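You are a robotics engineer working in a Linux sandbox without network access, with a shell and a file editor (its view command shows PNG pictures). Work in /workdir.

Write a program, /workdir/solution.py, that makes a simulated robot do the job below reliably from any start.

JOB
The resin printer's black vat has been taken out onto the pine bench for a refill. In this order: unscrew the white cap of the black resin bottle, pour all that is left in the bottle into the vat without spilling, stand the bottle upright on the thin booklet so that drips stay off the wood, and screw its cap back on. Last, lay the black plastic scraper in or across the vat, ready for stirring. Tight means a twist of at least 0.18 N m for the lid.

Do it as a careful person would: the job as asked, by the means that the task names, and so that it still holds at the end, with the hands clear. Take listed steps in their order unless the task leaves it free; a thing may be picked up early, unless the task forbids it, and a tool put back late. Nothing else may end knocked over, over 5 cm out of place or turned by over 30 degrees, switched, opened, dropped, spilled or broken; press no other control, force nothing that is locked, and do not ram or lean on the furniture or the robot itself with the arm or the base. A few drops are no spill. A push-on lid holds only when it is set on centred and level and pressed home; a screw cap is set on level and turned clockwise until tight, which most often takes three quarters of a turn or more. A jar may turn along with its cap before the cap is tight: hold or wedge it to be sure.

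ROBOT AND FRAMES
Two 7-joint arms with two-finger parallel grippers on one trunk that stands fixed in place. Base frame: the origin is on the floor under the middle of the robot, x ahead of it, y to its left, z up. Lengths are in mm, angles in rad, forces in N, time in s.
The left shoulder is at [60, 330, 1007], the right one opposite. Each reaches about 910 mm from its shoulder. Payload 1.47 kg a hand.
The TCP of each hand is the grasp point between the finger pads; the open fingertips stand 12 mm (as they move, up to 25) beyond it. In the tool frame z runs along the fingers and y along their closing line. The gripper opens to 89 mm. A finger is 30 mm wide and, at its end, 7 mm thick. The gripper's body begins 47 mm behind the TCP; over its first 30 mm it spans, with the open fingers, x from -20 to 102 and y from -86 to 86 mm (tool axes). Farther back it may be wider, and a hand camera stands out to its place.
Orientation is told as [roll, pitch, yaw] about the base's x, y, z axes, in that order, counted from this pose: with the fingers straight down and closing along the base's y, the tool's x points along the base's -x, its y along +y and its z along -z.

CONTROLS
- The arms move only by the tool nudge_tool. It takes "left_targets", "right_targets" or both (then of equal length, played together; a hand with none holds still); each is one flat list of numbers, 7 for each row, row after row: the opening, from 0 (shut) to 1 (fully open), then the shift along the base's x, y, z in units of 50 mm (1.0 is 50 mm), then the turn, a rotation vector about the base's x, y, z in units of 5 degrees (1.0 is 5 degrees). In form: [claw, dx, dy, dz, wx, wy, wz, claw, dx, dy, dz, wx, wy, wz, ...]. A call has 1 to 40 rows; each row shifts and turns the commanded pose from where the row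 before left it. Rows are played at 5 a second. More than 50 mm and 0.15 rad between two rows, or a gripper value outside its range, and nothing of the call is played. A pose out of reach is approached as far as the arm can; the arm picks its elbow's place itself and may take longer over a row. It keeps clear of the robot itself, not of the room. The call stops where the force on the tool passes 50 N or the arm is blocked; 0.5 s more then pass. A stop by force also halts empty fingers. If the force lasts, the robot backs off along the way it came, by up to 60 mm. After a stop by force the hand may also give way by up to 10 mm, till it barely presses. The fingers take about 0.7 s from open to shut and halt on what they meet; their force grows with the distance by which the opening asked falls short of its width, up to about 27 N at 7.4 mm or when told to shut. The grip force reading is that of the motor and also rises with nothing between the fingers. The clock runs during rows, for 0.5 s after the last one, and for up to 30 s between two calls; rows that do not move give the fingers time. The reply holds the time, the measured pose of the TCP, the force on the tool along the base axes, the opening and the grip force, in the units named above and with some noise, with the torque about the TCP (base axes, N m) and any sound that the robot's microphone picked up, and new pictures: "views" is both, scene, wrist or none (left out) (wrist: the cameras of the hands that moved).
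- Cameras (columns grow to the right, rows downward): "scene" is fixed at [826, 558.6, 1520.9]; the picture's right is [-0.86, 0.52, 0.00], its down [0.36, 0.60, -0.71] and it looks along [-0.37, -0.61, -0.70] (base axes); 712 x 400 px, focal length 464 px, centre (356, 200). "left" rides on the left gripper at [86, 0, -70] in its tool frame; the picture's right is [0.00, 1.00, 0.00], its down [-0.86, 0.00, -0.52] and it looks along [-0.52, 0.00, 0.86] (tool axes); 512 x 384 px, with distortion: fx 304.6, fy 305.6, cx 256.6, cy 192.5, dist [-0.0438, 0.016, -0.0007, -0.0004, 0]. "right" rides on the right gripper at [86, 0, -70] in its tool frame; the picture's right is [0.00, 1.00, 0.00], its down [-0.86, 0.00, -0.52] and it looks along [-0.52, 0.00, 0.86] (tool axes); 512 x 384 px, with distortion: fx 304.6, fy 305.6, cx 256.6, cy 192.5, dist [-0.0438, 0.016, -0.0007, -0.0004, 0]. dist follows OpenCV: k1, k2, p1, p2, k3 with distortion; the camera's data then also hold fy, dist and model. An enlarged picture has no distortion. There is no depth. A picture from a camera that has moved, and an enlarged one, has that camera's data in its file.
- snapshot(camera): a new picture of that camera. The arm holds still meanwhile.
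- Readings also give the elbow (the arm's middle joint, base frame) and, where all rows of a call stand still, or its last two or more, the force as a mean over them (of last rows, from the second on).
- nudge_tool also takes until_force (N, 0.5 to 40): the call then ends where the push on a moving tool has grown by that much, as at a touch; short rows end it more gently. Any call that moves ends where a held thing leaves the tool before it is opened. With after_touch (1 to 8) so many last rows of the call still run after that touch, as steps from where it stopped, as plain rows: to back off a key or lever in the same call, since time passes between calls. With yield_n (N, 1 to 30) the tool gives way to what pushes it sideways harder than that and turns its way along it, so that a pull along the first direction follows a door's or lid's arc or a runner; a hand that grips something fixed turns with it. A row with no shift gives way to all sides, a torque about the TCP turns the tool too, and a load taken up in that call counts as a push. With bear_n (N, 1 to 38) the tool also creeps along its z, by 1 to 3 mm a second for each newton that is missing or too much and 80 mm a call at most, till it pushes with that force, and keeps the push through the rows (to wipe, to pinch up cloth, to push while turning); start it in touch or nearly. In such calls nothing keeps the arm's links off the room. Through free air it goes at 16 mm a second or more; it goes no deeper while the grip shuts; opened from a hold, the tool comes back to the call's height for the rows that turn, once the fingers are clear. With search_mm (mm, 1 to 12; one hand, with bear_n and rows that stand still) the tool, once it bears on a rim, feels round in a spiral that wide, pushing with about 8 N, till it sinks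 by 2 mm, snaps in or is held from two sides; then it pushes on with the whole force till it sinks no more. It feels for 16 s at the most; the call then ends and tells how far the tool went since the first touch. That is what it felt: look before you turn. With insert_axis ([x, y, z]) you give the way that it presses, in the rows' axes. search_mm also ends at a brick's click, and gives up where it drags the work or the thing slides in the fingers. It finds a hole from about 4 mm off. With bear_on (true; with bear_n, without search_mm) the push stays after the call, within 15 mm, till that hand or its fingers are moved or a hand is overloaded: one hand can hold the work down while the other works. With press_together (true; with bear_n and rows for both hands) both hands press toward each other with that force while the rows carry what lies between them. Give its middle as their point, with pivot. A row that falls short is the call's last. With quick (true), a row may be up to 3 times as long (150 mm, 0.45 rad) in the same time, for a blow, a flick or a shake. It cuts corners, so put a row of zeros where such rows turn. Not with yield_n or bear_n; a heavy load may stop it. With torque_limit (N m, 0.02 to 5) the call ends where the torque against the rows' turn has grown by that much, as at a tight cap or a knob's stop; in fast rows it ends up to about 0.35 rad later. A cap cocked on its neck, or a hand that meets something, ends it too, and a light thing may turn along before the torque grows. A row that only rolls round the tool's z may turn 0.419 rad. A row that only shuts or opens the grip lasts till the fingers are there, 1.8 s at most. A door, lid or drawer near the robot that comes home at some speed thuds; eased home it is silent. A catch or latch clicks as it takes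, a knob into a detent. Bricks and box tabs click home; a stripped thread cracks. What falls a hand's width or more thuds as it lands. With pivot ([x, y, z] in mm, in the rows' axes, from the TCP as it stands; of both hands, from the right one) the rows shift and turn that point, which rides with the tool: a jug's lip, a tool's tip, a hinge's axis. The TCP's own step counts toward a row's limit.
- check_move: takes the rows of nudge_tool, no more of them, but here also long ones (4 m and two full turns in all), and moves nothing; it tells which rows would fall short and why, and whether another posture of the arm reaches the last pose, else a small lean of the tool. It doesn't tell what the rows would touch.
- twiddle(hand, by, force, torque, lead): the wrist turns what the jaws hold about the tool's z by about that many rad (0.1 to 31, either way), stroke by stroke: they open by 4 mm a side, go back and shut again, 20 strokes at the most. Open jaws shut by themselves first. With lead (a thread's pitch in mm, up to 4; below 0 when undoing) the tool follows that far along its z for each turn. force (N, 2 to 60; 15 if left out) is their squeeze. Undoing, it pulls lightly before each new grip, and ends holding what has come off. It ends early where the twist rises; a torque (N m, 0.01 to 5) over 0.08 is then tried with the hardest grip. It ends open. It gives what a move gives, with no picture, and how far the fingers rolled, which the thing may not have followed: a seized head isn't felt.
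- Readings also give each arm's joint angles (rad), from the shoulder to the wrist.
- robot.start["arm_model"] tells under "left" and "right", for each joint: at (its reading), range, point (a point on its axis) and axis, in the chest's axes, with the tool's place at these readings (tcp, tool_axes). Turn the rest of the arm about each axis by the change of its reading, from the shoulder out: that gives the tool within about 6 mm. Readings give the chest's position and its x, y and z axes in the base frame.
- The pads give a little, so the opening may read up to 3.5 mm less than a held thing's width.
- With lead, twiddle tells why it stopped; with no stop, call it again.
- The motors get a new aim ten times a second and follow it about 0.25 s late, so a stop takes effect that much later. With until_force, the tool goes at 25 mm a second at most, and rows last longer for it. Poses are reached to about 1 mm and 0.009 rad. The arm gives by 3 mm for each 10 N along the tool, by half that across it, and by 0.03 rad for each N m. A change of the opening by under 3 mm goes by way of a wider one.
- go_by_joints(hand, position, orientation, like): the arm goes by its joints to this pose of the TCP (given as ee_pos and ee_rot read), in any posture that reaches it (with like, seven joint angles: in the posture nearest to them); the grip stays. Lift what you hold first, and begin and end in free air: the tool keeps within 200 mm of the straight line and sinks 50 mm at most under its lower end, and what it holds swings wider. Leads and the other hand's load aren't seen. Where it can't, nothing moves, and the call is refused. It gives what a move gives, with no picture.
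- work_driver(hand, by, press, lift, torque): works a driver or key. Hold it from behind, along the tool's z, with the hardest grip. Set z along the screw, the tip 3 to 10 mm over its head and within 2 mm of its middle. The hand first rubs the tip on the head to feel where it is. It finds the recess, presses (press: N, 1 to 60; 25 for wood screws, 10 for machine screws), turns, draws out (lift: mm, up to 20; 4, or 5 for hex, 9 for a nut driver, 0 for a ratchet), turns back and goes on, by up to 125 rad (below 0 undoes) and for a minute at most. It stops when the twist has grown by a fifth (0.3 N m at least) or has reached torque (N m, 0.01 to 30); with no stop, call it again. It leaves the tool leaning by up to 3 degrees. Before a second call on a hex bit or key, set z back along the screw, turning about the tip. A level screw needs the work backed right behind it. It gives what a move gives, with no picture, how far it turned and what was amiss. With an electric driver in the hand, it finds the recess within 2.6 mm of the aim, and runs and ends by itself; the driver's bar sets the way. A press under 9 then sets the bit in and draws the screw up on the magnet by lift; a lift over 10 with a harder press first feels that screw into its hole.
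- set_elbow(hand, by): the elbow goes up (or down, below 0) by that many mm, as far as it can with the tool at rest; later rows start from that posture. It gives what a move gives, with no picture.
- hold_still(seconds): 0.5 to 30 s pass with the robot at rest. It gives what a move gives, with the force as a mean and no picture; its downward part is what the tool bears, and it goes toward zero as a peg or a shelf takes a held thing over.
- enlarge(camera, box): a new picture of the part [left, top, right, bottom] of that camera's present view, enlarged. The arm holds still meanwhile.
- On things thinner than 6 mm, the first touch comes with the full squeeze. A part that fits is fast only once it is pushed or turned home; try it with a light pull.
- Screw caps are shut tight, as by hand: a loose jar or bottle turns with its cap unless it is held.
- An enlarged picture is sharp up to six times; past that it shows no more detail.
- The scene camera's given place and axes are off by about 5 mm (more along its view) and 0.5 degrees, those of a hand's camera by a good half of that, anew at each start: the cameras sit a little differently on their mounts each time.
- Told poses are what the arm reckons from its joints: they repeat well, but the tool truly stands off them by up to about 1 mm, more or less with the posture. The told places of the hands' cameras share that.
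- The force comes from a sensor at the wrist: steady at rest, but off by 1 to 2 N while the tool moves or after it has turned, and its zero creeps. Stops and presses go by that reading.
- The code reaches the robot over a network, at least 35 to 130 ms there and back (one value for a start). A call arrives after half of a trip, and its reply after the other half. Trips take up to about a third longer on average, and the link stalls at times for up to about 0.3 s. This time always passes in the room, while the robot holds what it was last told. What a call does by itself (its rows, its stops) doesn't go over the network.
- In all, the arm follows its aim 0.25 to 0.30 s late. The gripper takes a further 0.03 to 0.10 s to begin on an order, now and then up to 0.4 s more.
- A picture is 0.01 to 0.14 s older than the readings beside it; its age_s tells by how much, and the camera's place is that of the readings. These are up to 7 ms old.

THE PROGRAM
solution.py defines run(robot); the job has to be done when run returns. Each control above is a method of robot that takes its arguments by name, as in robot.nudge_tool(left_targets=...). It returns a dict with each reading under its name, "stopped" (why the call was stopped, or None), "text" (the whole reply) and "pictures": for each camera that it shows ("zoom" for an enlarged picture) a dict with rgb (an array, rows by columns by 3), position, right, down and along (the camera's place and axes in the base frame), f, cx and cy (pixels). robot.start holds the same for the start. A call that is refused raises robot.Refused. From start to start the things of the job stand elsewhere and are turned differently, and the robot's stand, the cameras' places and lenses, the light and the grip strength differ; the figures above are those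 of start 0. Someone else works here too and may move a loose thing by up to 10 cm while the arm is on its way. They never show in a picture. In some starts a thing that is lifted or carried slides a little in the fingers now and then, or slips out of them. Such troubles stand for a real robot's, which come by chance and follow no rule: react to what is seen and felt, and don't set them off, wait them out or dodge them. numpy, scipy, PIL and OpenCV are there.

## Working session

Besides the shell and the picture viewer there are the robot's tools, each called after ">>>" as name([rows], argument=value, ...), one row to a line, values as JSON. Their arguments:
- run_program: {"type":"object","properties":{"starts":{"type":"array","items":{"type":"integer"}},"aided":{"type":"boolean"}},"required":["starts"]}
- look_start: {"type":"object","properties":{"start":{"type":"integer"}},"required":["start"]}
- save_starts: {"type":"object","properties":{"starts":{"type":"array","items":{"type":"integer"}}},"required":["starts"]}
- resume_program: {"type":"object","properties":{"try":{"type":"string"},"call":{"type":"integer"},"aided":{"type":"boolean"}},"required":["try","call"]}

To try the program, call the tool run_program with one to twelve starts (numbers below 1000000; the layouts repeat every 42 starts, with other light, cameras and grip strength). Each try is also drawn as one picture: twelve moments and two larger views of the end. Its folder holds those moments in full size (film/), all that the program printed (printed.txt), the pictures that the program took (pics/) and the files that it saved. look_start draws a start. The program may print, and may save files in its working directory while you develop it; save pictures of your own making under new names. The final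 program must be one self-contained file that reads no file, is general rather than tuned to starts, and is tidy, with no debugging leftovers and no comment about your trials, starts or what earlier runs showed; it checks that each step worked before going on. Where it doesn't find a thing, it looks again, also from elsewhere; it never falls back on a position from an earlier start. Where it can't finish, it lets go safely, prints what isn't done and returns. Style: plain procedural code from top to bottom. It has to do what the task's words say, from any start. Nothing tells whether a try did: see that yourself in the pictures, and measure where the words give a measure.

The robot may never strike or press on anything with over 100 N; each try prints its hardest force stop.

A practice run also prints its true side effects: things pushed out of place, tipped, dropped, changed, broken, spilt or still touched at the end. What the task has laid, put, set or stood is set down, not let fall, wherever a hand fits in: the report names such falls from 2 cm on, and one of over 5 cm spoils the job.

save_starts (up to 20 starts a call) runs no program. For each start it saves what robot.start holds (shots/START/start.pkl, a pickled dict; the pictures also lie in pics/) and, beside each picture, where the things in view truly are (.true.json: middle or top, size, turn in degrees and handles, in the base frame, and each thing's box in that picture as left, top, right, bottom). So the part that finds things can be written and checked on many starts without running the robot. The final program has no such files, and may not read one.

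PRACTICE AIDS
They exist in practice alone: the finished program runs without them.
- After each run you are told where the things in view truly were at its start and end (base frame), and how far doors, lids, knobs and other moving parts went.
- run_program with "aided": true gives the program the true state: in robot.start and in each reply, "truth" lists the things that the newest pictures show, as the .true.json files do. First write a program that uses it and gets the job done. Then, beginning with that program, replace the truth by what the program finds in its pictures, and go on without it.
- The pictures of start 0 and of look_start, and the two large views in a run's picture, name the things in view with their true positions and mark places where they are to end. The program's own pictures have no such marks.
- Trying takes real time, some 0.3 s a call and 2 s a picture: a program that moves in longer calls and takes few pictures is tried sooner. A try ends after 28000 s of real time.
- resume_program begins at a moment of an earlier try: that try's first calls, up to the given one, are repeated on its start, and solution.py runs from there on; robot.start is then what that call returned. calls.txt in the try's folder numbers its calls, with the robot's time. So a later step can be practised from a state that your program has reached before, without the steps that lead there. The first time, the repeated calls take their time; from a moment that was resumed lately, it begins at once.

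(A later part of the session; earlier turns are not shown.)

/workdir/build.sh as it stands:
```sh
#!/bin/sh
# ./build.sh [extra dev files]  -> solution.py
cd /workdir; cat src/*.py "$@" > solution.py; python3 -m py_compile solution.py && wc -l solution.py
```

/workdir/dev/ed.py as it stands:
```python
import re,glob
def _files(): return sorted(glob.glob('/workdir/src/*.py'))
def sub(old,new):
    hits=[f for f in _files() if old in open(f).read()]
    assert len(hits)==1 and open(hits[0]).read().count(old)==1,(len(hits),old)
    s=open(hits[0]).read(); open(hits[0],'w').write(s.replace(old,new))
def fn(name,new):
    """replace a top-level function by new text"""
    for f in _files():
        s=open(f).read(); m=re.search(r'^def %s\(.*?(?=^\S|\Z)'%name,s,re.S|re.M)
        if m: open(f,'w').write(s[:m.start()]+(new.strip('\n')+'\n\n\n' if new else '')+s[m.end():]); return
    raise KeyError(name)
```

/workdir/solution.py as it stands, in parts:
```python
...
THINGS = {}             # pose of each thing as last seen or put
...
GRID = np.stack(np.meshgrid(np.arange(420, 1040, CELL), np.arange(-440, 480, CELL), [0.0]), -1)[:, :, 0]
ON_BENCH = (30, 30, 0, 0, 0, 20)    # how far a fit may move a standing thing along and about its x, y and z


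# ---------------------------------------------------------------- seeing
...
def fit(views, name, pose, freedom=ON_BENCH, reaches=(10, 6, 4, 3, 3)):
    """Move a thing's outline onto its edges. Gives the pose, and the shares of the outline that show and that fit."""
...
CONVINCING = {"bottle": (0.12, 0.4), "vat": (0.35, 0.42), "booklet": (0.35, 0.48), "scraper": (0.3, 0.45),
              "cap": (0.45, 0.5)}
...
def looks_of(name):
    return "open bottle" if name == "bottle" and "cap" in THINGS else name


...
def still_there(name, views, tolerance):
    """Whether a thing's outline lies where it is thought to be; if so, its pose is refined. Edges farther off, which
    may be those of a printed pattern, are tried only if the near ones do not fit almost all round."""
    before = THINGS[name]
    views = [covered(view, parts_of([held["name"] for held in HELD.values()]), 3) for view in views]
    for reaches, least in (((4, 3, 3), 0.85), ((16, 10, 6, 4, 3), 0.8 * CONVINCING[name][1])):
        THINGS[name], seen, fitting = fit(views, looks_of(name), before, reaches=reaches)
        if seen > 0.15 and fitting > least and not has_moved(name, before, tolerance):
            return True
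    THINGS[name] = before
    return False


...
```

```bash
cd /workdir && cp -r src dev/src_v6 && python3 - <<'E'
exec(open('/workdir/dev/ed.py').read())
sub('''along and about its x, y and z
''','''along and about its x, y and z
LOOSELY = (30, 30, 3, 0, 0, 20)     # the same, allowing for a small error in the camera's height
''')
sub('''((16, 10, 6, 4, 3), 0.8 * CONVINCING[name][1])):
        THINGS[name], seen, fitting = fit(views, looks_of(name), before, reaches=reaches)
''','''((16, 10, 6, 4, 3), CONVINCING[name][1])):
        THINGS[name], seen, fitting = fit(views, looks_of(name), before, LOOSELY, reaches)
        THINGS[name][2, 3] = before[2, 3]
''')
E
./build.sh && awk 'length>120' solution.py | head -3; diff dev/solution_v6.py solution.py; cp solution.py dev/solution_v7.py
```

```text
1585 solution.py
138a139
> LOOSELY = (30, 30, 3, 0, 0, 20)     # the same, allowing for a small error in the camera's height
730,731c731,733
<     for reaches, least in (((4, 3, 3), 0.85), ((16, 10, 6, 4, 3), 0.8 * CONVINCING[name][1])):
<         THINGS[name], seen, fitting = fit(views, looks_of(name), before, reaches=reaches)
---
>     for reaches, least in (((4, 3, 3), 0.85), ((16, 10, 6, 4, 3), CONVINCING[name][1])):
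>         THINGS[name], seen, fitting = fit(views, looks_of(name), before, LOOSELY, reaches)
>         THINGS[name][2, 3] = before[2, 3]
```

>>> run_program(starts=[104,106,107,108,109,111,112,113,146,152,174,213], aided=false)

```text
start 104: the program ran to its end; ended at 483 s after 268 calls; force stops 0; side effects: none; picture: runs/047_start104/film.png
truly, at the start (base frame, mm): resin bottle middle [719.0, 78.0, 859.0], turned -140.0 degrees; resin vat middle [570.0, 0.0, 795.0], turned 90.0 degrees; booklet middle [601.0, -268.0, 782.0], turned -99.0 degrees; plastic scraper middle [806.0, -146.0, 786.0], turned -21.0 degrees; lid middle [719.0, 78.0, 933.0], turned -140.0 degrees
truly, at the end (base frame, mm): resin bottle middle [594.0, -272.0, 863.0], turned 150.0 degrees; resin vat middle [570.0, 0.0, 795.0], turned 90.0 degrees; booklet middle [599.0, -268.0, 782.0], turned -100.0 degrees; plastic scraper middle [566.0, 0.0, 793.0], turned 90.0 degrees; lid middle [594.0, -272.0, 938.0], turned 161.0 degrees; tile case front clasp middle [756.0, 443.0, 966.0], turned to -0.0 degrees (shut 0.0, open 60.0); wooden tile middle [712.0, 493.0, 938.0], turned -8.0 degrees; plywood card middle [687.0, 322.0, 806.0], turned 1.0 degrees; plywood card middle [690.0, 323.0, 802.0], turned 1.0 degrees; wooden tile middle [762.0, 486.0, 938.0], turned -8.0 degrees; clear tile case lid middle [765.0, 510.0, 973.0], turned -8.0 degrees; plywood card middle [690.0, 323.0, 798.0], turned -1.0 degrees; plywood card middle [690.0, 324.0, 794.0], turned 0.0 degrees; plywood card middle [687.0, 322.0, 790.0], turned -1.0 degrees; plywood card middle [688.0, 321.0, 786.0], turned 0.0 degrees; plywood card middle [690.0, 322.0, 782.0], turned 1.0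 degrees
truly, parts that move: wash and cure station door turns from 0 (shut) to 110 (open) degrees: 0 at the start, 0 to 0 on the way, 0 at the end; wash and cure station mode dial turns from 0 (shut) to 70 (open) degrees: -0 at the start, -0 to -0 on the way, -0 at the end; tile case front clasp turns from 0 (shut) to 60 (open) degrees: -0 at the start, -0 to -0 on the way, -0 at the end; wash and cure station start button slides from 0 (shut) to 3 (open) mm: -0 at the start, -0 to -0 on the way, -0 at the end; wash and cure station power switch turns from -7 (shut) to 7 (open) degrees: -7 at the start, -7 to -7 on the way, -7 at the end; resin printer print button slides from 0 (shut) to 3 (open) mm: -0 at the start, -0 to -0 on the way, -0 at the end

start 106: the program ran to its end; ended at 480 s after 273 calls; force stops 0; side effects: none; picture: runs/047_start106/film.png
truly, at the start (base frame, mm): resin bottle middle [685.0, 312.0, 859.0], turned 176.0 degrees; resin vat middle [620.0, 100.0, 795.0], turned 90.0 degrees; booklet middle [809.0, -161.0, 782.0], turned -4.0 degrees; plastic scraper middle [623.0, -86.0, 786.0], turned -177.0 degrees
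truly, at the end (base frame, mm): resin bottle middle [804.0, -165.0, 863.0], turned 119.0 degrees; resin vat middle [620.0, 100.0, 795.0], turned 90.0 degrees; booklet middle [806.0, -161.0, 782.0], turned -5.0 degrees; plastic scraper middle [620.0, 98.0, 793.0], turned -91.0 degrees; lid middle [804.0, -165.0, 938.0], turned 124.0 degrees; wash and cure station door middle [951.0, 102.0, 1127.0], turned to 0.0 degrees (shut 0.0, open 110.0); plywood card middle [737.0, 422.0, 806.0], turned 1.0 degrees; plywood card middle [740.0, 423.0, 802.0], turned 1.0 degrees; plywood card middle [740.0, 423.0, 798.0], turned -1.0 degrees
truly, parts that move: wash and cure station door turns from 0 (shut) to 110 (open) degrees: 0 at the start, 0 to 0 on the way, 0 at the end; wash and cure station mode dial turns from 0 (shut) to 70 (open) degrees: -0 at the start, -0 to -0 on the way, -0 at the end; resin printer print button slides from 0 (shut) to 3 (open) mm: -0 at the start, -0 to -0 on the way, -0 at the end; wash and cure station start button slides from 0 (shut) to 3 (open) mm: -0 at the start, -0 to -0 on the way, -0 at the end; wash and cure station power switch turns from -7 (shut) to 7 (open) degrees: -7 at the start, -7 to -7 on the way, -7 at the end; tile case front clasp turns from 0 (shut) to 60 (open) degrees: -0 at the start, -0 to -0 on the way, -0 at the end

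start 107: the program ran to its end; ended at 469 s after 269 calls; force stops 0; side effects: none; picture: runs/047_start107/film.png
truly, at the start (base frame, mm): resin bottle middle [764.0, 184.0, 859.0], turned -147.0 degrees; resin vat middle [620.0, 50.0, 795.0], turned 90.0 degrees; booklet middle [865.0, -215.0, 782.0], turned 121.0 degrees; plastic scraper middle [842.0, -20.0, 786.0], turned -120.0 degrees
truly, at the end (base frame, mm): resin bottle middle [863.0, -222.0, 863.0], turned 168.0 degrees; resin vat middle [620.0, 50.0, 795.0], turned 90.0 degrees; booklet middle [863.0, -215.0, 782.0], turned 121.0 degrees; plastic scraper middle [621.0, 50.0, 793.0], turned -90.0 degrees; lid middle [863.0, -222.0, 938.0], turned 179.0 degrees; tile case front clasp middle [806.0, 493.0, 966.0], turned to -0.0 degrees (shut 0.0, open 60.0); plywood card middle [737.0, 372.0, 806.0], turned 1.0 degrees; plywood card middle [740.0, 373.0, 802.0], turned 1.0 degrees; plywood card middle [740.0, 373.0, 798.0], turned -1.0 degrees; wash and cure station door middle [951.0, 52.0, 1127.0], turned to 0.0 degrees (shut 0.0, open 110.0); plywood card middle [740.0, 374.0, 794.0], turned 0.0 degrees; wooden tile middle [762.0, 543.0, 938.0], turned -8.0 degrees; plywood card middle [737.0, 372.0, 790.0], turned -1.0 degrees; plywood card middle [738.0, 371.0, 786.0], turned 0.0 degrees; plywood card middle [740.0, 372.0, 782.0], turned 1.0 degrees
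truly, parts that move: tile case front clasp turns from 0 (shut) to 60 (open) degrees: -0 at the start, -0 to -0 on the way, -0 at the end; wash and cure station door turns from 0 (shut) to 110 (open) degrees: 0 at the start, 0 to 0 on the way, 0 at the end; wash and cure station mode dial turns from 0 (shut) to 70 (open) degrees: -0 at the start, -0 to -0 on the way, -0 at the end; wash and cure station start button slides from 0 (shut) to 3 (open) mm: -0 at the start, -0 to -0 on the way, -0 at the end; wash and cure station power switch turns from -7 (shut) to 7 (open) degrees: -7 at the start, -7 to -7 on the way, -7 at the end; resin printer print button slides from 0 (shut) to 3 (open) mm: -0 at the start, -0 to -0 on the way, -0 at the end

start 108: the program ran to its end; ended at 471 s after 274 calls; force stops 0; side effects: none; picture: runs/047_start108/film.png
truly, at the start (base frame, mm): resin bottle middle [711.0, 252.0, 859.0], turned 110.0 degrees; resin vat middle [690.0, -25.0, 795.0], turned 96.0 degrees; booklet middle [782.0, -209.0, 782.0], turned -119.0 degrees; plastic scraper middle [865.0, -1.0, 786.0], turned -125.0 degrees
truly, at the end (base frame, mm): resin bottle middle [776.0, -214.0, 863.0], turned 64.0 degrees; resin vat middle [690.0, -25.0, 795.0], turned 96.0 degrees; booklet middle [779.0, -208.0, 782.0], turned -120.0 degrees; plastic scraper middle [685.0, -25.0, 793.0], turned -83.0 degrees; lid middle [776.0, -214.0, 938.0], turned 74.0 degrees; plywood card middle [737.0, 372.0, 806.0], turned 1.0 degrees; plywood card middle [740.0, 373.0, 802.0], turned 1.0 degrees; plywood card middle [740.0, 373.0, 798.0], turned -1.0 degrees; wash and cure station door middle [951.0, 52.0, 1127.0], turned to 0.0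 degrees (shut 0.0, open 110.0); plywood card middle [740.0, 374.0, 794.0], turned 0.0 degrees; plywood card middle [737.0, 372.0, 790.0], turned -1.0 degrees; plywood card middle [738.0, 371.0, 786.0], turned 0.0 degrees; plywood card middle [740.0, 372.0, 782.0], turned 1.0 degrees
truly, parts that move: wash and cure station door turns from 0 (shut) to 110 (open) degrees: 0 at the start, 0 to 0 on the way, 0 at the end; wash and cure station mode dial turns from 0 (shut) to 70 (open) degrees: -0 at the start, -0 to -0 on the way, -0 at the end; resin printer print button slides from 0 (shut) to 3 (open) mm: -0 at the start, -0 to -0 on the way, -0 at the end; wash and cure station start button slides from 0 (shut) to 3 (open) mm: -0 at the start, -0 to -0 on the way, -0 at the end; wash and cure station power switch turns from -7 (shut) to 7 (open) degrees: -7 at the start, -7 to -7 on the way, -7 at the end; tile case front clasp turns from 0 (shut) to 60 (open) degrees: -0 at the start, -0 to -0 on the way, -0 at the end

start 109: the program ran to its end; ended at 445 s after 251 calls; force stops 0; side effects: none; picture: runs/047_start109/film.png
truly, at the start (base frame, mm): resin bottle middle [675.0, 232.0, 859.0], turned -14.0 degrees; resin vat middle [620.0, 50.0, 795.0], turned 90.0 degrees; booklet middle [723.0, -190.0, 782.0], turned -174.0 degrees; plastic scraper middle [825.0, 3.0, 786.0], turned -33.0 degrees; lid middle [675.0, 232.0, 933.0], turned -14.0 degrees
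truly, at the end (base frame, mm): resin bottle middle [726.0, -191.0, 863.0], turned -55.0 degrees; resin vat middle [620.0, 50.0, 795.0], turned 90.0 degrees; booklet middle [720.0, -189.0, 782.0], turned -175.0 degrees; plastic scraper middle [621.0, 50.0, 793.0], turned 90.0 degrees; lid middle [726.0, -191.0, 938.0], turned -56.0 degrees; tile case front clasp middle [806.0, 493.0, 966.0], turned to -0.0 degrees (shut 0.0, open 60.0); plywood card middle [737.0, 372.0, 806.0], turned 1.0 degrees; plywood card middle [740.0, 373.0, 802.0], turned 1.0 degrees; plywood card middle [740.0, 373.0, 798.0], turned -1.0 degrees; wash and cure station door middle [951.0, 52.0, 1127.0], turned to 0.0 degrees (shut 0.0, open 110.0); plywood card middle [740.0, 374.0, 794.0], turned 0.0 degrees; wooden tile middle [762.0, 543.0, 938.0], turned -8.0 degrees; plywood card middle [737.0, 372.0, 790.0], turned -1.0 degrees; plywood card middle [738.0, 371.0, 786.0], turned 0.0 degrees; plywood card middle [740.0, 372.0, 782.0], turned 1.0 degrees
truly, parts that move: tile case front clasp turns from 0 (shut) to 60 (open) degrees: -0 at the start, -0 to -0 on the way, -0 at the end; wash and cure station door turns from 0 (shut) to 110 (open) degrees: 0 at the start, 0 to 0 on the way, 0 at the end; wash and cure station mode dial turns from 0 (shut) to 70 (open) degrees: -0 at the start, -0 to -0 on the way, -0 at the end; wash and cure station start button slides from 0 (shut) to 3 (open) mm: -0 at the start, -0 to -0 on the way, -0 at the end; wash and cure station power switch turns from -7 (shut) to 7 (open) degrees: -7 at the start, -7 to -7 on the way, -7 at the end; resin printer print button slides from 0 (shut) to 3 (open) mm: -0 at the start, -0 to -0 on the way, -0 at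 the end

start 111: the program ran to its end; ended at 455 s after 256 calls; force stops 0; side effects: none; picture: runs/047_start111/film.png
truly, at the start (base frame, mm): resin bottle middle [703.0, 95.0, 859.0], turned -106.0 degrees; resin vat middle [570.0, 0.0, 795.0], turned 90.0 degrees; booklet middle [715.0, -242.0, 782.0], turned 68.0 degrees; plastic scraper middle [726.0, -105.0, 786.0], turned 0.0 degrees; pipe reducer middle [662.0, 672.0, 842.0], turned 0.0 degrees; wooden tile middle [719.0, 541.0, 938.0], turned -8.0 degrees; wooden tile middle [712.0, 493.0, 938.0], turned -8.0 degrees; clear offcut box lid middle [745.0, 525.0, 920.0], turned -4.0 degrees; wood block middle [685.0, 555.0, 810.0], turned -6.0 degrees; clear tile case lid middle [765.0, 510.0, 973.0], turned -8.0 degrees; clear tile case middle [765.0, 510.0, 946.0], turned -8.0 degrees; wood block middle [685.0, 495.0, 817.0], turned -3.0 degrees; tile case front clasp middle [756.0, 443.0, 966.0], turned to -0.0 degrees (shut 0.0, open 60.0); clear offcut box middle [741.0, 525.0, 847.0], turned -4.0 degrees; wood block middle [745.0, 555.0, 816.0], turned -5.0 degrees; wood block middle [745.0, 495.0, 825.0], turned -1.0 degrees
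truly, at the end (base frame, mm): resin bottle middle [710.0, -241.0, 863.0], turned -165.0 degrees; resin vat middle [570.0, 0.0, 795.0], turned 90.0 degrees; booklet middle [712.0, -242.0, 782.0], turned 66.0 degrees; plastic scraper middle [570.0, 0.0, 793.0], turned 90.0 degrees; lid middle [710.0, -241.0, 938.0], turned -153.0 degrees; tile case front clasp middle [756.0, 443.0, 966.0], turned to -0.0 degrees (shut 0.0, open 60.0); wooden tile middle [712.0, 493.0, 938.0], turned -8.0 degrees; plywood card middle [687.0, 322.0, 806.0], turned 1.0 degrees; plywood card middle [690.0, 323.0, 802.0], turned 1.0 degrees; wooden tile middle [762.0, 486.0, 938.0], turned -8.0 degrees; clear tile case lid middle [765.0, 510.0, 973.0], turned -8.0 degrees; plywood card middle [690.0, 323.0, 798.0], turned -1.0 degrees; plywood card middle [690.0, 324.0, 794.0], turned 0.0 degrees; plywood card middle [687.0, 322.0, 790.0], turned -1.0 degrees; plywood card middle [688.0, 321.0, 786.0], turned 0.0 degrees; plywood card middle [690.0, 322.0, 782.0], turned 1.0 degrees
truly, parts that move: tile case front clasp turns from 0 (shut) to 60 (open) degrees: -0 at the start, -0 to -0 on the way, -0 at the end; wash and cure station door turns from 0 (shut) to 110 (open) degrees: 0 at the start, 0 to 0 on the way, 0 at the end; wash and cure station mode dial turns from 0 (shut) to 70 (open) degrees: -0 at the start, -0 to -0 on the way, -0 at the end; wash and cure station start button slides from 0 (shut) to 3 (open) mm: -0 at the start, -0 to -0 on the way, -0 at the end; wash and cure station power switch turns from -7 (shut) to 7 (open) degrees: -7 at the start, -7 to -7 on the way, -7 at the end; resin printer print button slides from 0 (shut) to 3 (open) mm: -0 at the start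, -0 to -0 on the way, -0 at the end

start 112: the program ran to its end; ended at 473 s after 255 calls; force stops 0; side effects: none; picture: runs/047_start112/film.png
truly, at the start (base frame, mm): resin bottle middle [662.0, 278.0, 859.0], turned 73.0 degrees; resin vat middle [670.0, 100.0, 795.0], turned 90.0 degrees; booklet middle [890.0, -151.0, 782.0], turned 34.0 degrees; plastic scraper middle [856.0, 34.0, 786.0], turned -126.0 degrees
truly, at the end (base frame, mm): resin bottle middle [895.0, -159.0, 863.0], turned 33.0 degrees; resin vat middle [670.0, 100.0, 795.0], turned 90.0 degrees; booklet middle [889.0, -151.0, 782.0], turned 34.0 degrees; plastic scraper middle [672.0, 98.0, 793.0], turned -90.0 degrees; lid middle [895.0, -159.0, 938.0], turned 41.0 degrees
truly, parts that move: wash and cure station door turns from 0 (shut) to 110 (open) degrees: 0 at the start, 0 to 0 on the way, 0 at the end; wash and cure station mode dial turns from 0 (shut) to 70 (open) degrees: -0 at the start, -0 to -0 on the way, -0 at the end; wash and cure station start button slides from 0 (shut) to 3 (open) mm: -0 at the start, -0 to -0 on the way, -0 at the end; wash and cure station power switch turns from -7 (shut) to 7 (open) degrees: -7 at the start, -7 to -7 on the way, -7 at the end; resin printer print button slides from 0 (shut) to 3 (open) mm: -0 at the start, -0 to -0 on the way, -0 at the end; tile case front clasp turns from 0 (shut) to 60 (open) degrees: -0 at the start, -0 to -0 on the way, -0 at the end

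start 113: the program ran to its end; ended at 472 s after 268 calls; force stops 0; side effects: none; picture: runs/047_start113/film.png
truly, at the start (base frame, mm): resin bottle middle [756.0, 179.0, 859.0], turned 2.0 degrees; resin vat middle [596.0, 33.0, 795.0], turned -86.0 degrees; booklet middle [783.0, -204.0, 782.0], turned -170.0 degrees; plastic scraper middle [776.0, -57.0, 786.0], turned 11.0 degrees; wooden tile middle [712.0, 543.0, 938.0], turned -8.0 degrees; wooden tile middle [719.0, 591.0, 938.0], turned -8.0 degrees; pipe reducer middle [662.0, 722.0, 842.0], turned 0.0 degrees; clear offcut box lid middle [745.0, 575.0, 920.0], turned -4.0 degrees; wood block middle [685.0, 605.0, 810.0], turned -6.0 degrees; wood block middle [685.0, 545.0, 817.0], turned -3.0 degrees; clear tile case lid middle [765.0, 560.0, 973.0], turned -8.0 degrees; tile case front clasp middle [756.0, 493.0, 966.0], turned to -0.0 degrees (shut 0.0, open 60.0); tile case back clasp middle [774.0, 627.0, 966.0], turned to -0.0 degrees (shut 0.0, open 60.0)
truly, at the end (base frame, mm): resin bottle middle [776.0, -206.0, 863.0], turned -43.0 degrees; resin vat middle [596.0, 33.0, 795.0], turned -86.0 degrees; booklet middle [781.0, -203.0, 782.0], turned -171.0 degrees; plastic scraper middle [596.0, 36.0, 793.0], turned 94.0 degrees; lid middle [776.0, -207.0, 938.0], turned -40.0 degrees; tile case front clasp middle [756.0, 493.0, 966.0], turned to -0.0 degrees (shut 0.0, open 60.0); wash and cure station door middle [901.0, 52.0, 1127.0], turned to 0.0 degrees (shut 0.0, open 110.0); plywood card middle [687.0, 372.0, 806.0], turned 1.0 degrees; plywood card middle [690.0, 373.0, 802.0], turned 1.0 degrees; plywood card middle [690.0, 373.0, 798.0],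 turned -1.0 degrees; wooden tile middle [712.0, 543.0, 938.0], turned -8.0 degrees; plywood card middle [690.0, 374.0, 794.0], turned 0.0 degrees; plywood card middle [687.0, 372.0, 790.0], turned -1.0 degrees; plywood card middle [688.0, 371.0, 786.0], turned 0.0 degrees; plywood card middle [690.0, 372.0, 782.0], turned 1.0 degrees; wooden tile middle [762.0, 536.0, 938.0], turned -8.0 degrees
truly, parts that move: tile case front clasp turns from 0 (shut) to 60 (open) degrees: -0 at the start, -0 to -0 on the way, -0 at the end; tile case back clasp turns from 0 (shut) to 60 (open) degrees: -0 at the start, -0 to -0 on the way, -0 at the end; wash and cure station door turns from 0 (shut) to 110 (open) degrees: 0 at the start, 0 to 0 on the way, 0 at the end; wash and cure station mode dial turns from 0 (shut) to 70 (open) degrees: -0 at the start, -0 to -0 on the way, -0 at the end; wash and cure station start button slides from 0 (shut) to 3 (open) mm: -0 at the start, -0 to -0 on the way, -0 at the end; wash and cure station power switch turns from -7 (shut) to 7 (open) degrees: -7 at the start, -7 to -7 on the way, -7 at the end; resin printer print button slides from 0 (shut) to 3 (open) mm: -0 at the start, -0 to -0 on the way, -0 at the end

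start 146: the program ran to its end; ended at 459 s after 271 calls; force stops 0; side effects: none; picture: runs/047_start146/film.png
truly, at the start (base frame, mm): resin bottle middle [719.0, 78.0, 859.0], turned -140.0 degrees; resin vat middle [570.0, 0.0, 795.0], turned 90.0 degrees; booklet middle [601.0, -268.0, 782.0], turned -99.0 degrees; plastic scraper middle [806.0, -146.0, 786.0], turned -21.0 degrees; lid middle [719.0, 78.0, 933.0], turned -140.0 degrees
truly, at the end (base frame, mm): resin bottle middle [597.0, -275.0, 863.0], turned 164.0 degrees; resin vat middle [570.0, 0.0, 795.0], turned 90.0 degrees; booklet middle [599.0, -269.0, 782.0], turned -99.0 degrees; plastic scraper middle [569.0, -3.0, 793.0], turned 90.0 degrees; lid middle [597.0, -275.0, 938.0], turned 177.0 degrees; tile case front clasp middle [756.0, 443.0, 966.0], turned to -0.0 degrees (shut 0.0, open 60.0); wooden tile middle [712.0, 493.0, 938.0], turned -8.0 degrees; plywood card middle [687.0, 322.0, 806.0], turned 1.0 degrees; plywood card middle [690.0, 323.0, 802.0], turned 1.0 degrees; wooden tile middle [762.0, 486.0, 938.0], turned -8.0 degrees; clear tile case lid middle [765.0, 510.0, 973.0], turned -8.0 degrees; plywood card middle [690.0, 323.0, 798.0], turned -1.0 degrees; plywood card middle [690.0, 324.0, 794.0], turned 0.0 degrees; plywood card middle [687.0, 322.0, 790.0], turned -1.0 degrees; plywood card middle [688.0, 321.0, 786.0], turned 0.0 degrees; plywood card middle [690.0, 322.0, 782.0], turned 1.0 degrees
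truly, parts that move: wash and cure station door turns from 0 (shut) to 110 (open) degrees: 0 at the start, 0 to 0 on the way, 0 at the end; wash and cure station mode dial turns from 0 (shut) to 70 (open) degrees: -0 at the start, -0 to -0 on the way, -0 at the end; tile case front clasp turns from 0 (shut) to 60 (open) degrees: -0 at the start, -0 to -0 on the way, -0 at the end; wash and cure station start button slides from 0 (shut) to 3 (open) mm: -0 at the start, -0 to -0 on the way, -0 at the end; wash and cure station power switch turns from -7 (shut) to 7 (open) degrees: -7 at the start, -7 to -7 on the way, -7 at the end; resin printer print button slides from 0 (shut) to 3 (open) mm: -0 at the start, -0 to -0 on the way, -0 at the end

start 152: the program ran to its end; ended at 513 s after 283 calls; force stops 0; side effects: none; picture: runs/047_start152/film.png
truly, at the start (base frame, mm): resin bottle middle [813.0, 82.0, 859.0], turned -17.0 degrees; resin vat middle [620.0, 0.0, 795.0], turned 90.0 degrees; booklet middle [742.0, -250.0, 782.0], turned 81.0 degrees; plastic scraper middle [846.0, -84.0, 786.0], turned -84.0 degrees
truly, at the end (base frame, mm): resin bottle middle [739.0, -252.0, 863.0], turned -51.0 degrees; resin vat middle [620.0, 0.0, 795.0], turned 90.0 degrees; booklet middle [739.0, -249.0, 782.0], turned 81.0 degrees; plastic scraper middle [622.0, 2.0, 793.0], turned 89.0 degrees; lid middle [739.0, -252.0, 938.0], turned -38.0 degrees; tile case front clasp middle [806.0, 443.0, 966.0], turned to -0.0 degrees (shut 0.0, open 60.0); wooden tile middle [762.0, 493.0, 938.0], turned -8.0 degrees; plywood card middle [737.0, 322.0, 806.0], turned 1.0 degrees; plywood card middle [740.0, 323.0, 802.0], turned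 1.0 degrees; plywood card middle [740.0, 323.0, 798.0], turned -1.0 degrees; plywood card middle [740.0, 324.0, 794.0], turned 0.0 degrees; plywood card middle [737.0, 322.0, 790.0], turned -1.0 degrees; wooden tile middle [812.0, 486.0, 938.0], turned -8.0 degrees; clear tile case lid middle [815.0, 510.0, 973.0], turned -8.0 degrees; plywood card middle [738.0, 321.0, 786.0], turned 0.0 degrees; plywood card middle [740.0, 322.0, 782.0], turned 1.0 degrees
truly, parts that move: wash and cure station door turns from 0 (shut) to 110 (open) degrees: 0 at the start, 0 to 0 on the way, 0 at the end; tile case front clasp turns from 0 (shut) to 60 (open) degrees: -0 at the start, -0 to -0 on the way, -0 at the end; wash and cure station power switch turns from -7 (shut) to 7 (open) degrees: -7 at the start, -7 to -7 on the way, -7 at the end; wash and cure station start button slides from 0 (shut) to 3 (open) mm: -0 at the start, -0 to -0 on the way, -0 at the end; wash and cure station mode dial turns from 0 (shut) to 70 (open) degrees: -0 at the start, -0 to -0 on the way, -0 at the end; resin printer print button slides from 0 (shut) to 3 (open) mm: -0 at the start, -0 to -0 on the way, -0 at the end

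start 174: the program ran to its end; ended at 500 s after 277 calls; force stops 0; side effects: none; picture: runs/047_start174/film.png
truly, at the start (base frame, mm): resin bottle middle [611.0, 252.0, 859.0], turned 156.0 degrees; resin vat middle [620.0, 50.0, 795.0], turned 90.0 degrees; booklet middle [645.0, -147.0, 782.0], turned -159.0 degrees; plastic scraper middle [860.0, -19.0, 786.0], turned 40.0 degrees; lid middle [611.0, 252.0, 933.0], turned 156.0 degrees
truly, at the end (base frame, mm): resin bottle middle [634.0, -146.0, 863.0], turned 100.0 degrees; resin vat middle [620.0, 50.0, 795.0], turned 90.0 degrees; booklet middle [641.0, -146.0, 782.0], turned -160.0 degrees; plastic scraper middle [619.0, 53.0, 793.0], turned 90.0 degrees; lid middle [634.0, -146.0, 938.0], turned 104.0 degrees; tile case front clasp middle [806.0, 493.0, 966.0], turned to -0.0 degrees (shut 0.0, open 60.0); plywood card middle [737.0, 372.0, 806.0], turned 1.0 degrees; plywood card middle [740.0, 373.0, 802.0], turned 1.0 degrees; plywood card middle [740.0, 373.0, 798.0], turned -1.0 degrees; wash and cure station door middle [951.0, 52.0, 1127.0], turned to 0.0 degrees (shut 0.0, open 110.0); plywood card middle [740.0, 374.0, 794.0], turned 0.0 degrees; wooden tile middle [762.0, 543.0, 938.0], turned -8.0 degrees; plywood card middle [737.0, 372.0, 790.0], turned -1.0 degrees; plywood card middle [738.0, 371.0, 786.0], turned 0.0 degrees; plywood card middle [740.0, 372.0, 782.0], turned 1.0 degrees
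truly, parts that move: tile case front clasp turns from 0 (shut) to 60 (open) degrees: -0 at the start, -0 to -0 on the way, -0 at the end; wash and cure station door turns from 0 (shut) to 110 (open) degrees: 0 at the start, 0 to 0 on the way, 0 at the end; wash and cure station start button slides from 0 (shut) to 3 (open) mm: -0 at the start, -0 to -0 on the way, -0 at the end; wash and cure station power switch turns from -7 (shut) to 7 (open) degrees: -7 at the start, -7 to -7 on the way, -7 at the end; wash and cure station mode dial turns from 0 (shut) to 70 (open) degrees: -0 at the start, -0 to -0 on the way, -0 at the end

start 213: the program ran to its end; ended at 457 s after 259 calls; force stops 0; side effects: none; picture: runs/047_start213/film.png
truly, at the start (base frame, mm): resin bottle middle [691.0, 78.0, 859.0], turned -94.0 degrees; resin vat middle [570.0, 0.0, 795.0], turned 90.0 degrees; booklet middle [595.0, -226.0, 782.0], turned -1.0 degrees; plastic scraper middle [763.0, -68.0, 786.0], turned -95.0 degrees; pipe reducer middle [662.0, 672.0, 842.0], turned 0.0 degrees; wooden tile middle [719.0, 541.0, 938.0], turned -8.0 degrees; wooden tile middle [712.0, 493.0, 938.0], turned -8.0 degrees; tile case back clasp middle [774.0, 577.0, 966.0], turned to -0.0 degrees (shut 0.0, open 60.0); clear offcut box lid middle [745.0, 525.0, 920.0], turned -4.0 degrees; wood block middle [685.0, 555.0, 810.0], turned -6.0 degrees; clear tile case lid middle [765.0, 510.0, 973.0], turned -8.0 degrees; wooden tile middle [768.0, 534.0, 938.0], turned -8.0 degrees; clear tile case middle [765.0, 510.0, 946.0], turned -8.0 degrees; wood block middle [685.0, 495.0, 817.0], turned -3.0 degrees; wooden tile middle [762.0, 486.0, 938.0], turned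 -8.0 degrees; tile case front clasp middle [756.0, 443.0, 966.0], turned to -0.0 degrees (shut 0.0, open 60.0)
truly, at the end (base frame, mm): resin bottle middle [591.0, -225.0, 863.0], turned -150.0 degrees; resin vat middle [570.0, 0.0, 795.0], turned 90.0 degrees; booklet middle [592.0, -227.0, 782.0], turned -2.0 degrees; plastic scraper middle [569.0, -1.0, 793.0], turned -90.0 degrees; lid middle [591.0, -225.0, 938.0], turned -140.0 degrees; tile case front clasp middle [756.0, 443.0, 966.0], turned to -0.0 degrees (shut 0.0, open 60.0); wooden tile middle [712.0, 493.0, 938.0], turned -8.0 degrees; plywood card middle [687.0, 322.0, 806.0], turned 1.0 degrees; plywood card middle [690.0, 323.0, 802.0], turned 1.0 degrees; wooden tile middle [762.0, 486.0, 938.0], turned -8.0 degrees; clear tile case lid middle [765.0, 510.0, 973.0], turned -8.0 degrees; plywood card middle [690.0, 323.0, 798.0], turned -1.0 degrees; plywood card middle [690.0, 324.0, 794.0], turned 0.0 degrees; plywood card middle [687.0, 322.0, 790.0], turned -1.0 degrees; plywood card middle [688.0, 321.0, 786.0], turned 0.0 degrees; plywood card middle [690.0, 322.0, 782.0], turned 1.0 degrees
truly, parts that move: tile case back clasp turns from 0 (shut) to 60 (open) degrees: -0 at the start, -0 to -0 on the way, -0 at the end; tile case front clasp turns from 0 (shut) to 60 (open) degrees: -0 at the start, -0 to -0 on the way, -0 at the end; wash and cure station door turns from 0 (shut) to 110 (open) degrees: 0 at the start, 0 to 0 on the way, 0 at the end; wash and cure station mode dial turns from 0 (shut) to 70 (open) degrees: -0 at the start, -0 to -0 on the way, -0 at the end; wash and cure station start button slides from 0 (shut) to 3 (open) mm: -0 at the start, -0 to -0 on the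 way, -0 at the end; wash and cure station power switch turns from -7 (shut) to 7 (open) degrees: -7 at the start, -7 to -7 on the way, -7 at the end; resin printer print button slides from 0 (shut) to 3 (open) mm: -0 at the start, -0 to -0 on the way, -0 at the end
```

```bash
cd /workdir && cmp solution.py dev/solution_v7.py && echo same && python -c "import ast;ast.parse(open('solution.py').read());print('parses')" && wc -l solution.py && grep -nE "open\(|truth|pickle|imwrite|\.save\(|np\.load|start ?[0-9]+|trial|debug" solution.py | head -20; ls runs | tail -15; ls runs/047_start213
```

```text
same
parses
1585 solution.py
045_start97
045_start98
046_start104
047_start104
047_start106
047_start107
047_start108
047_start109
047_start111
047_start112
047_start113
047_start146
047_start152
047_start174
047_start213
calls.txt
film
film.png
pics
printed.txt
solution.py
```

View /workdir/runs/047_start213/film.png

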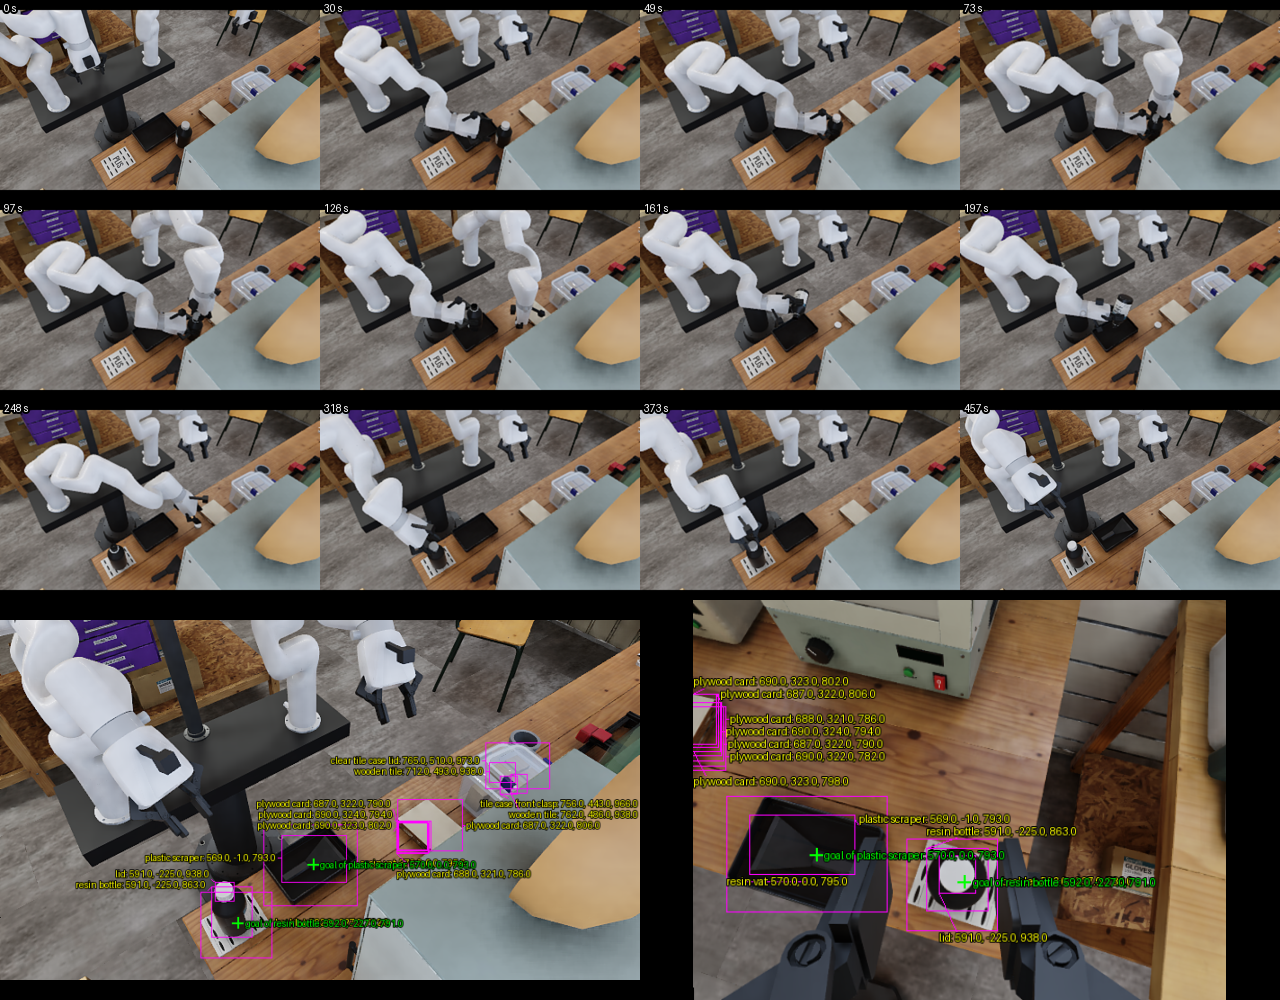

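```bash
cd /workdir && for d in runs/047_*; do echo "== $d"; cmp $d/solution.py solution.py; tail -n 6 $d/printed.txt; done
```

```text
== runs/047_start104
== runs/047_start106
== runs/047_start107
== runs/047_start108
== runs/047_start109
== runs/047_start111
== runs/047_start112
== runs/047_start113
== runs/047_start146
== runs/047_start152
== runs/047_start174
== runs/047_start213
```

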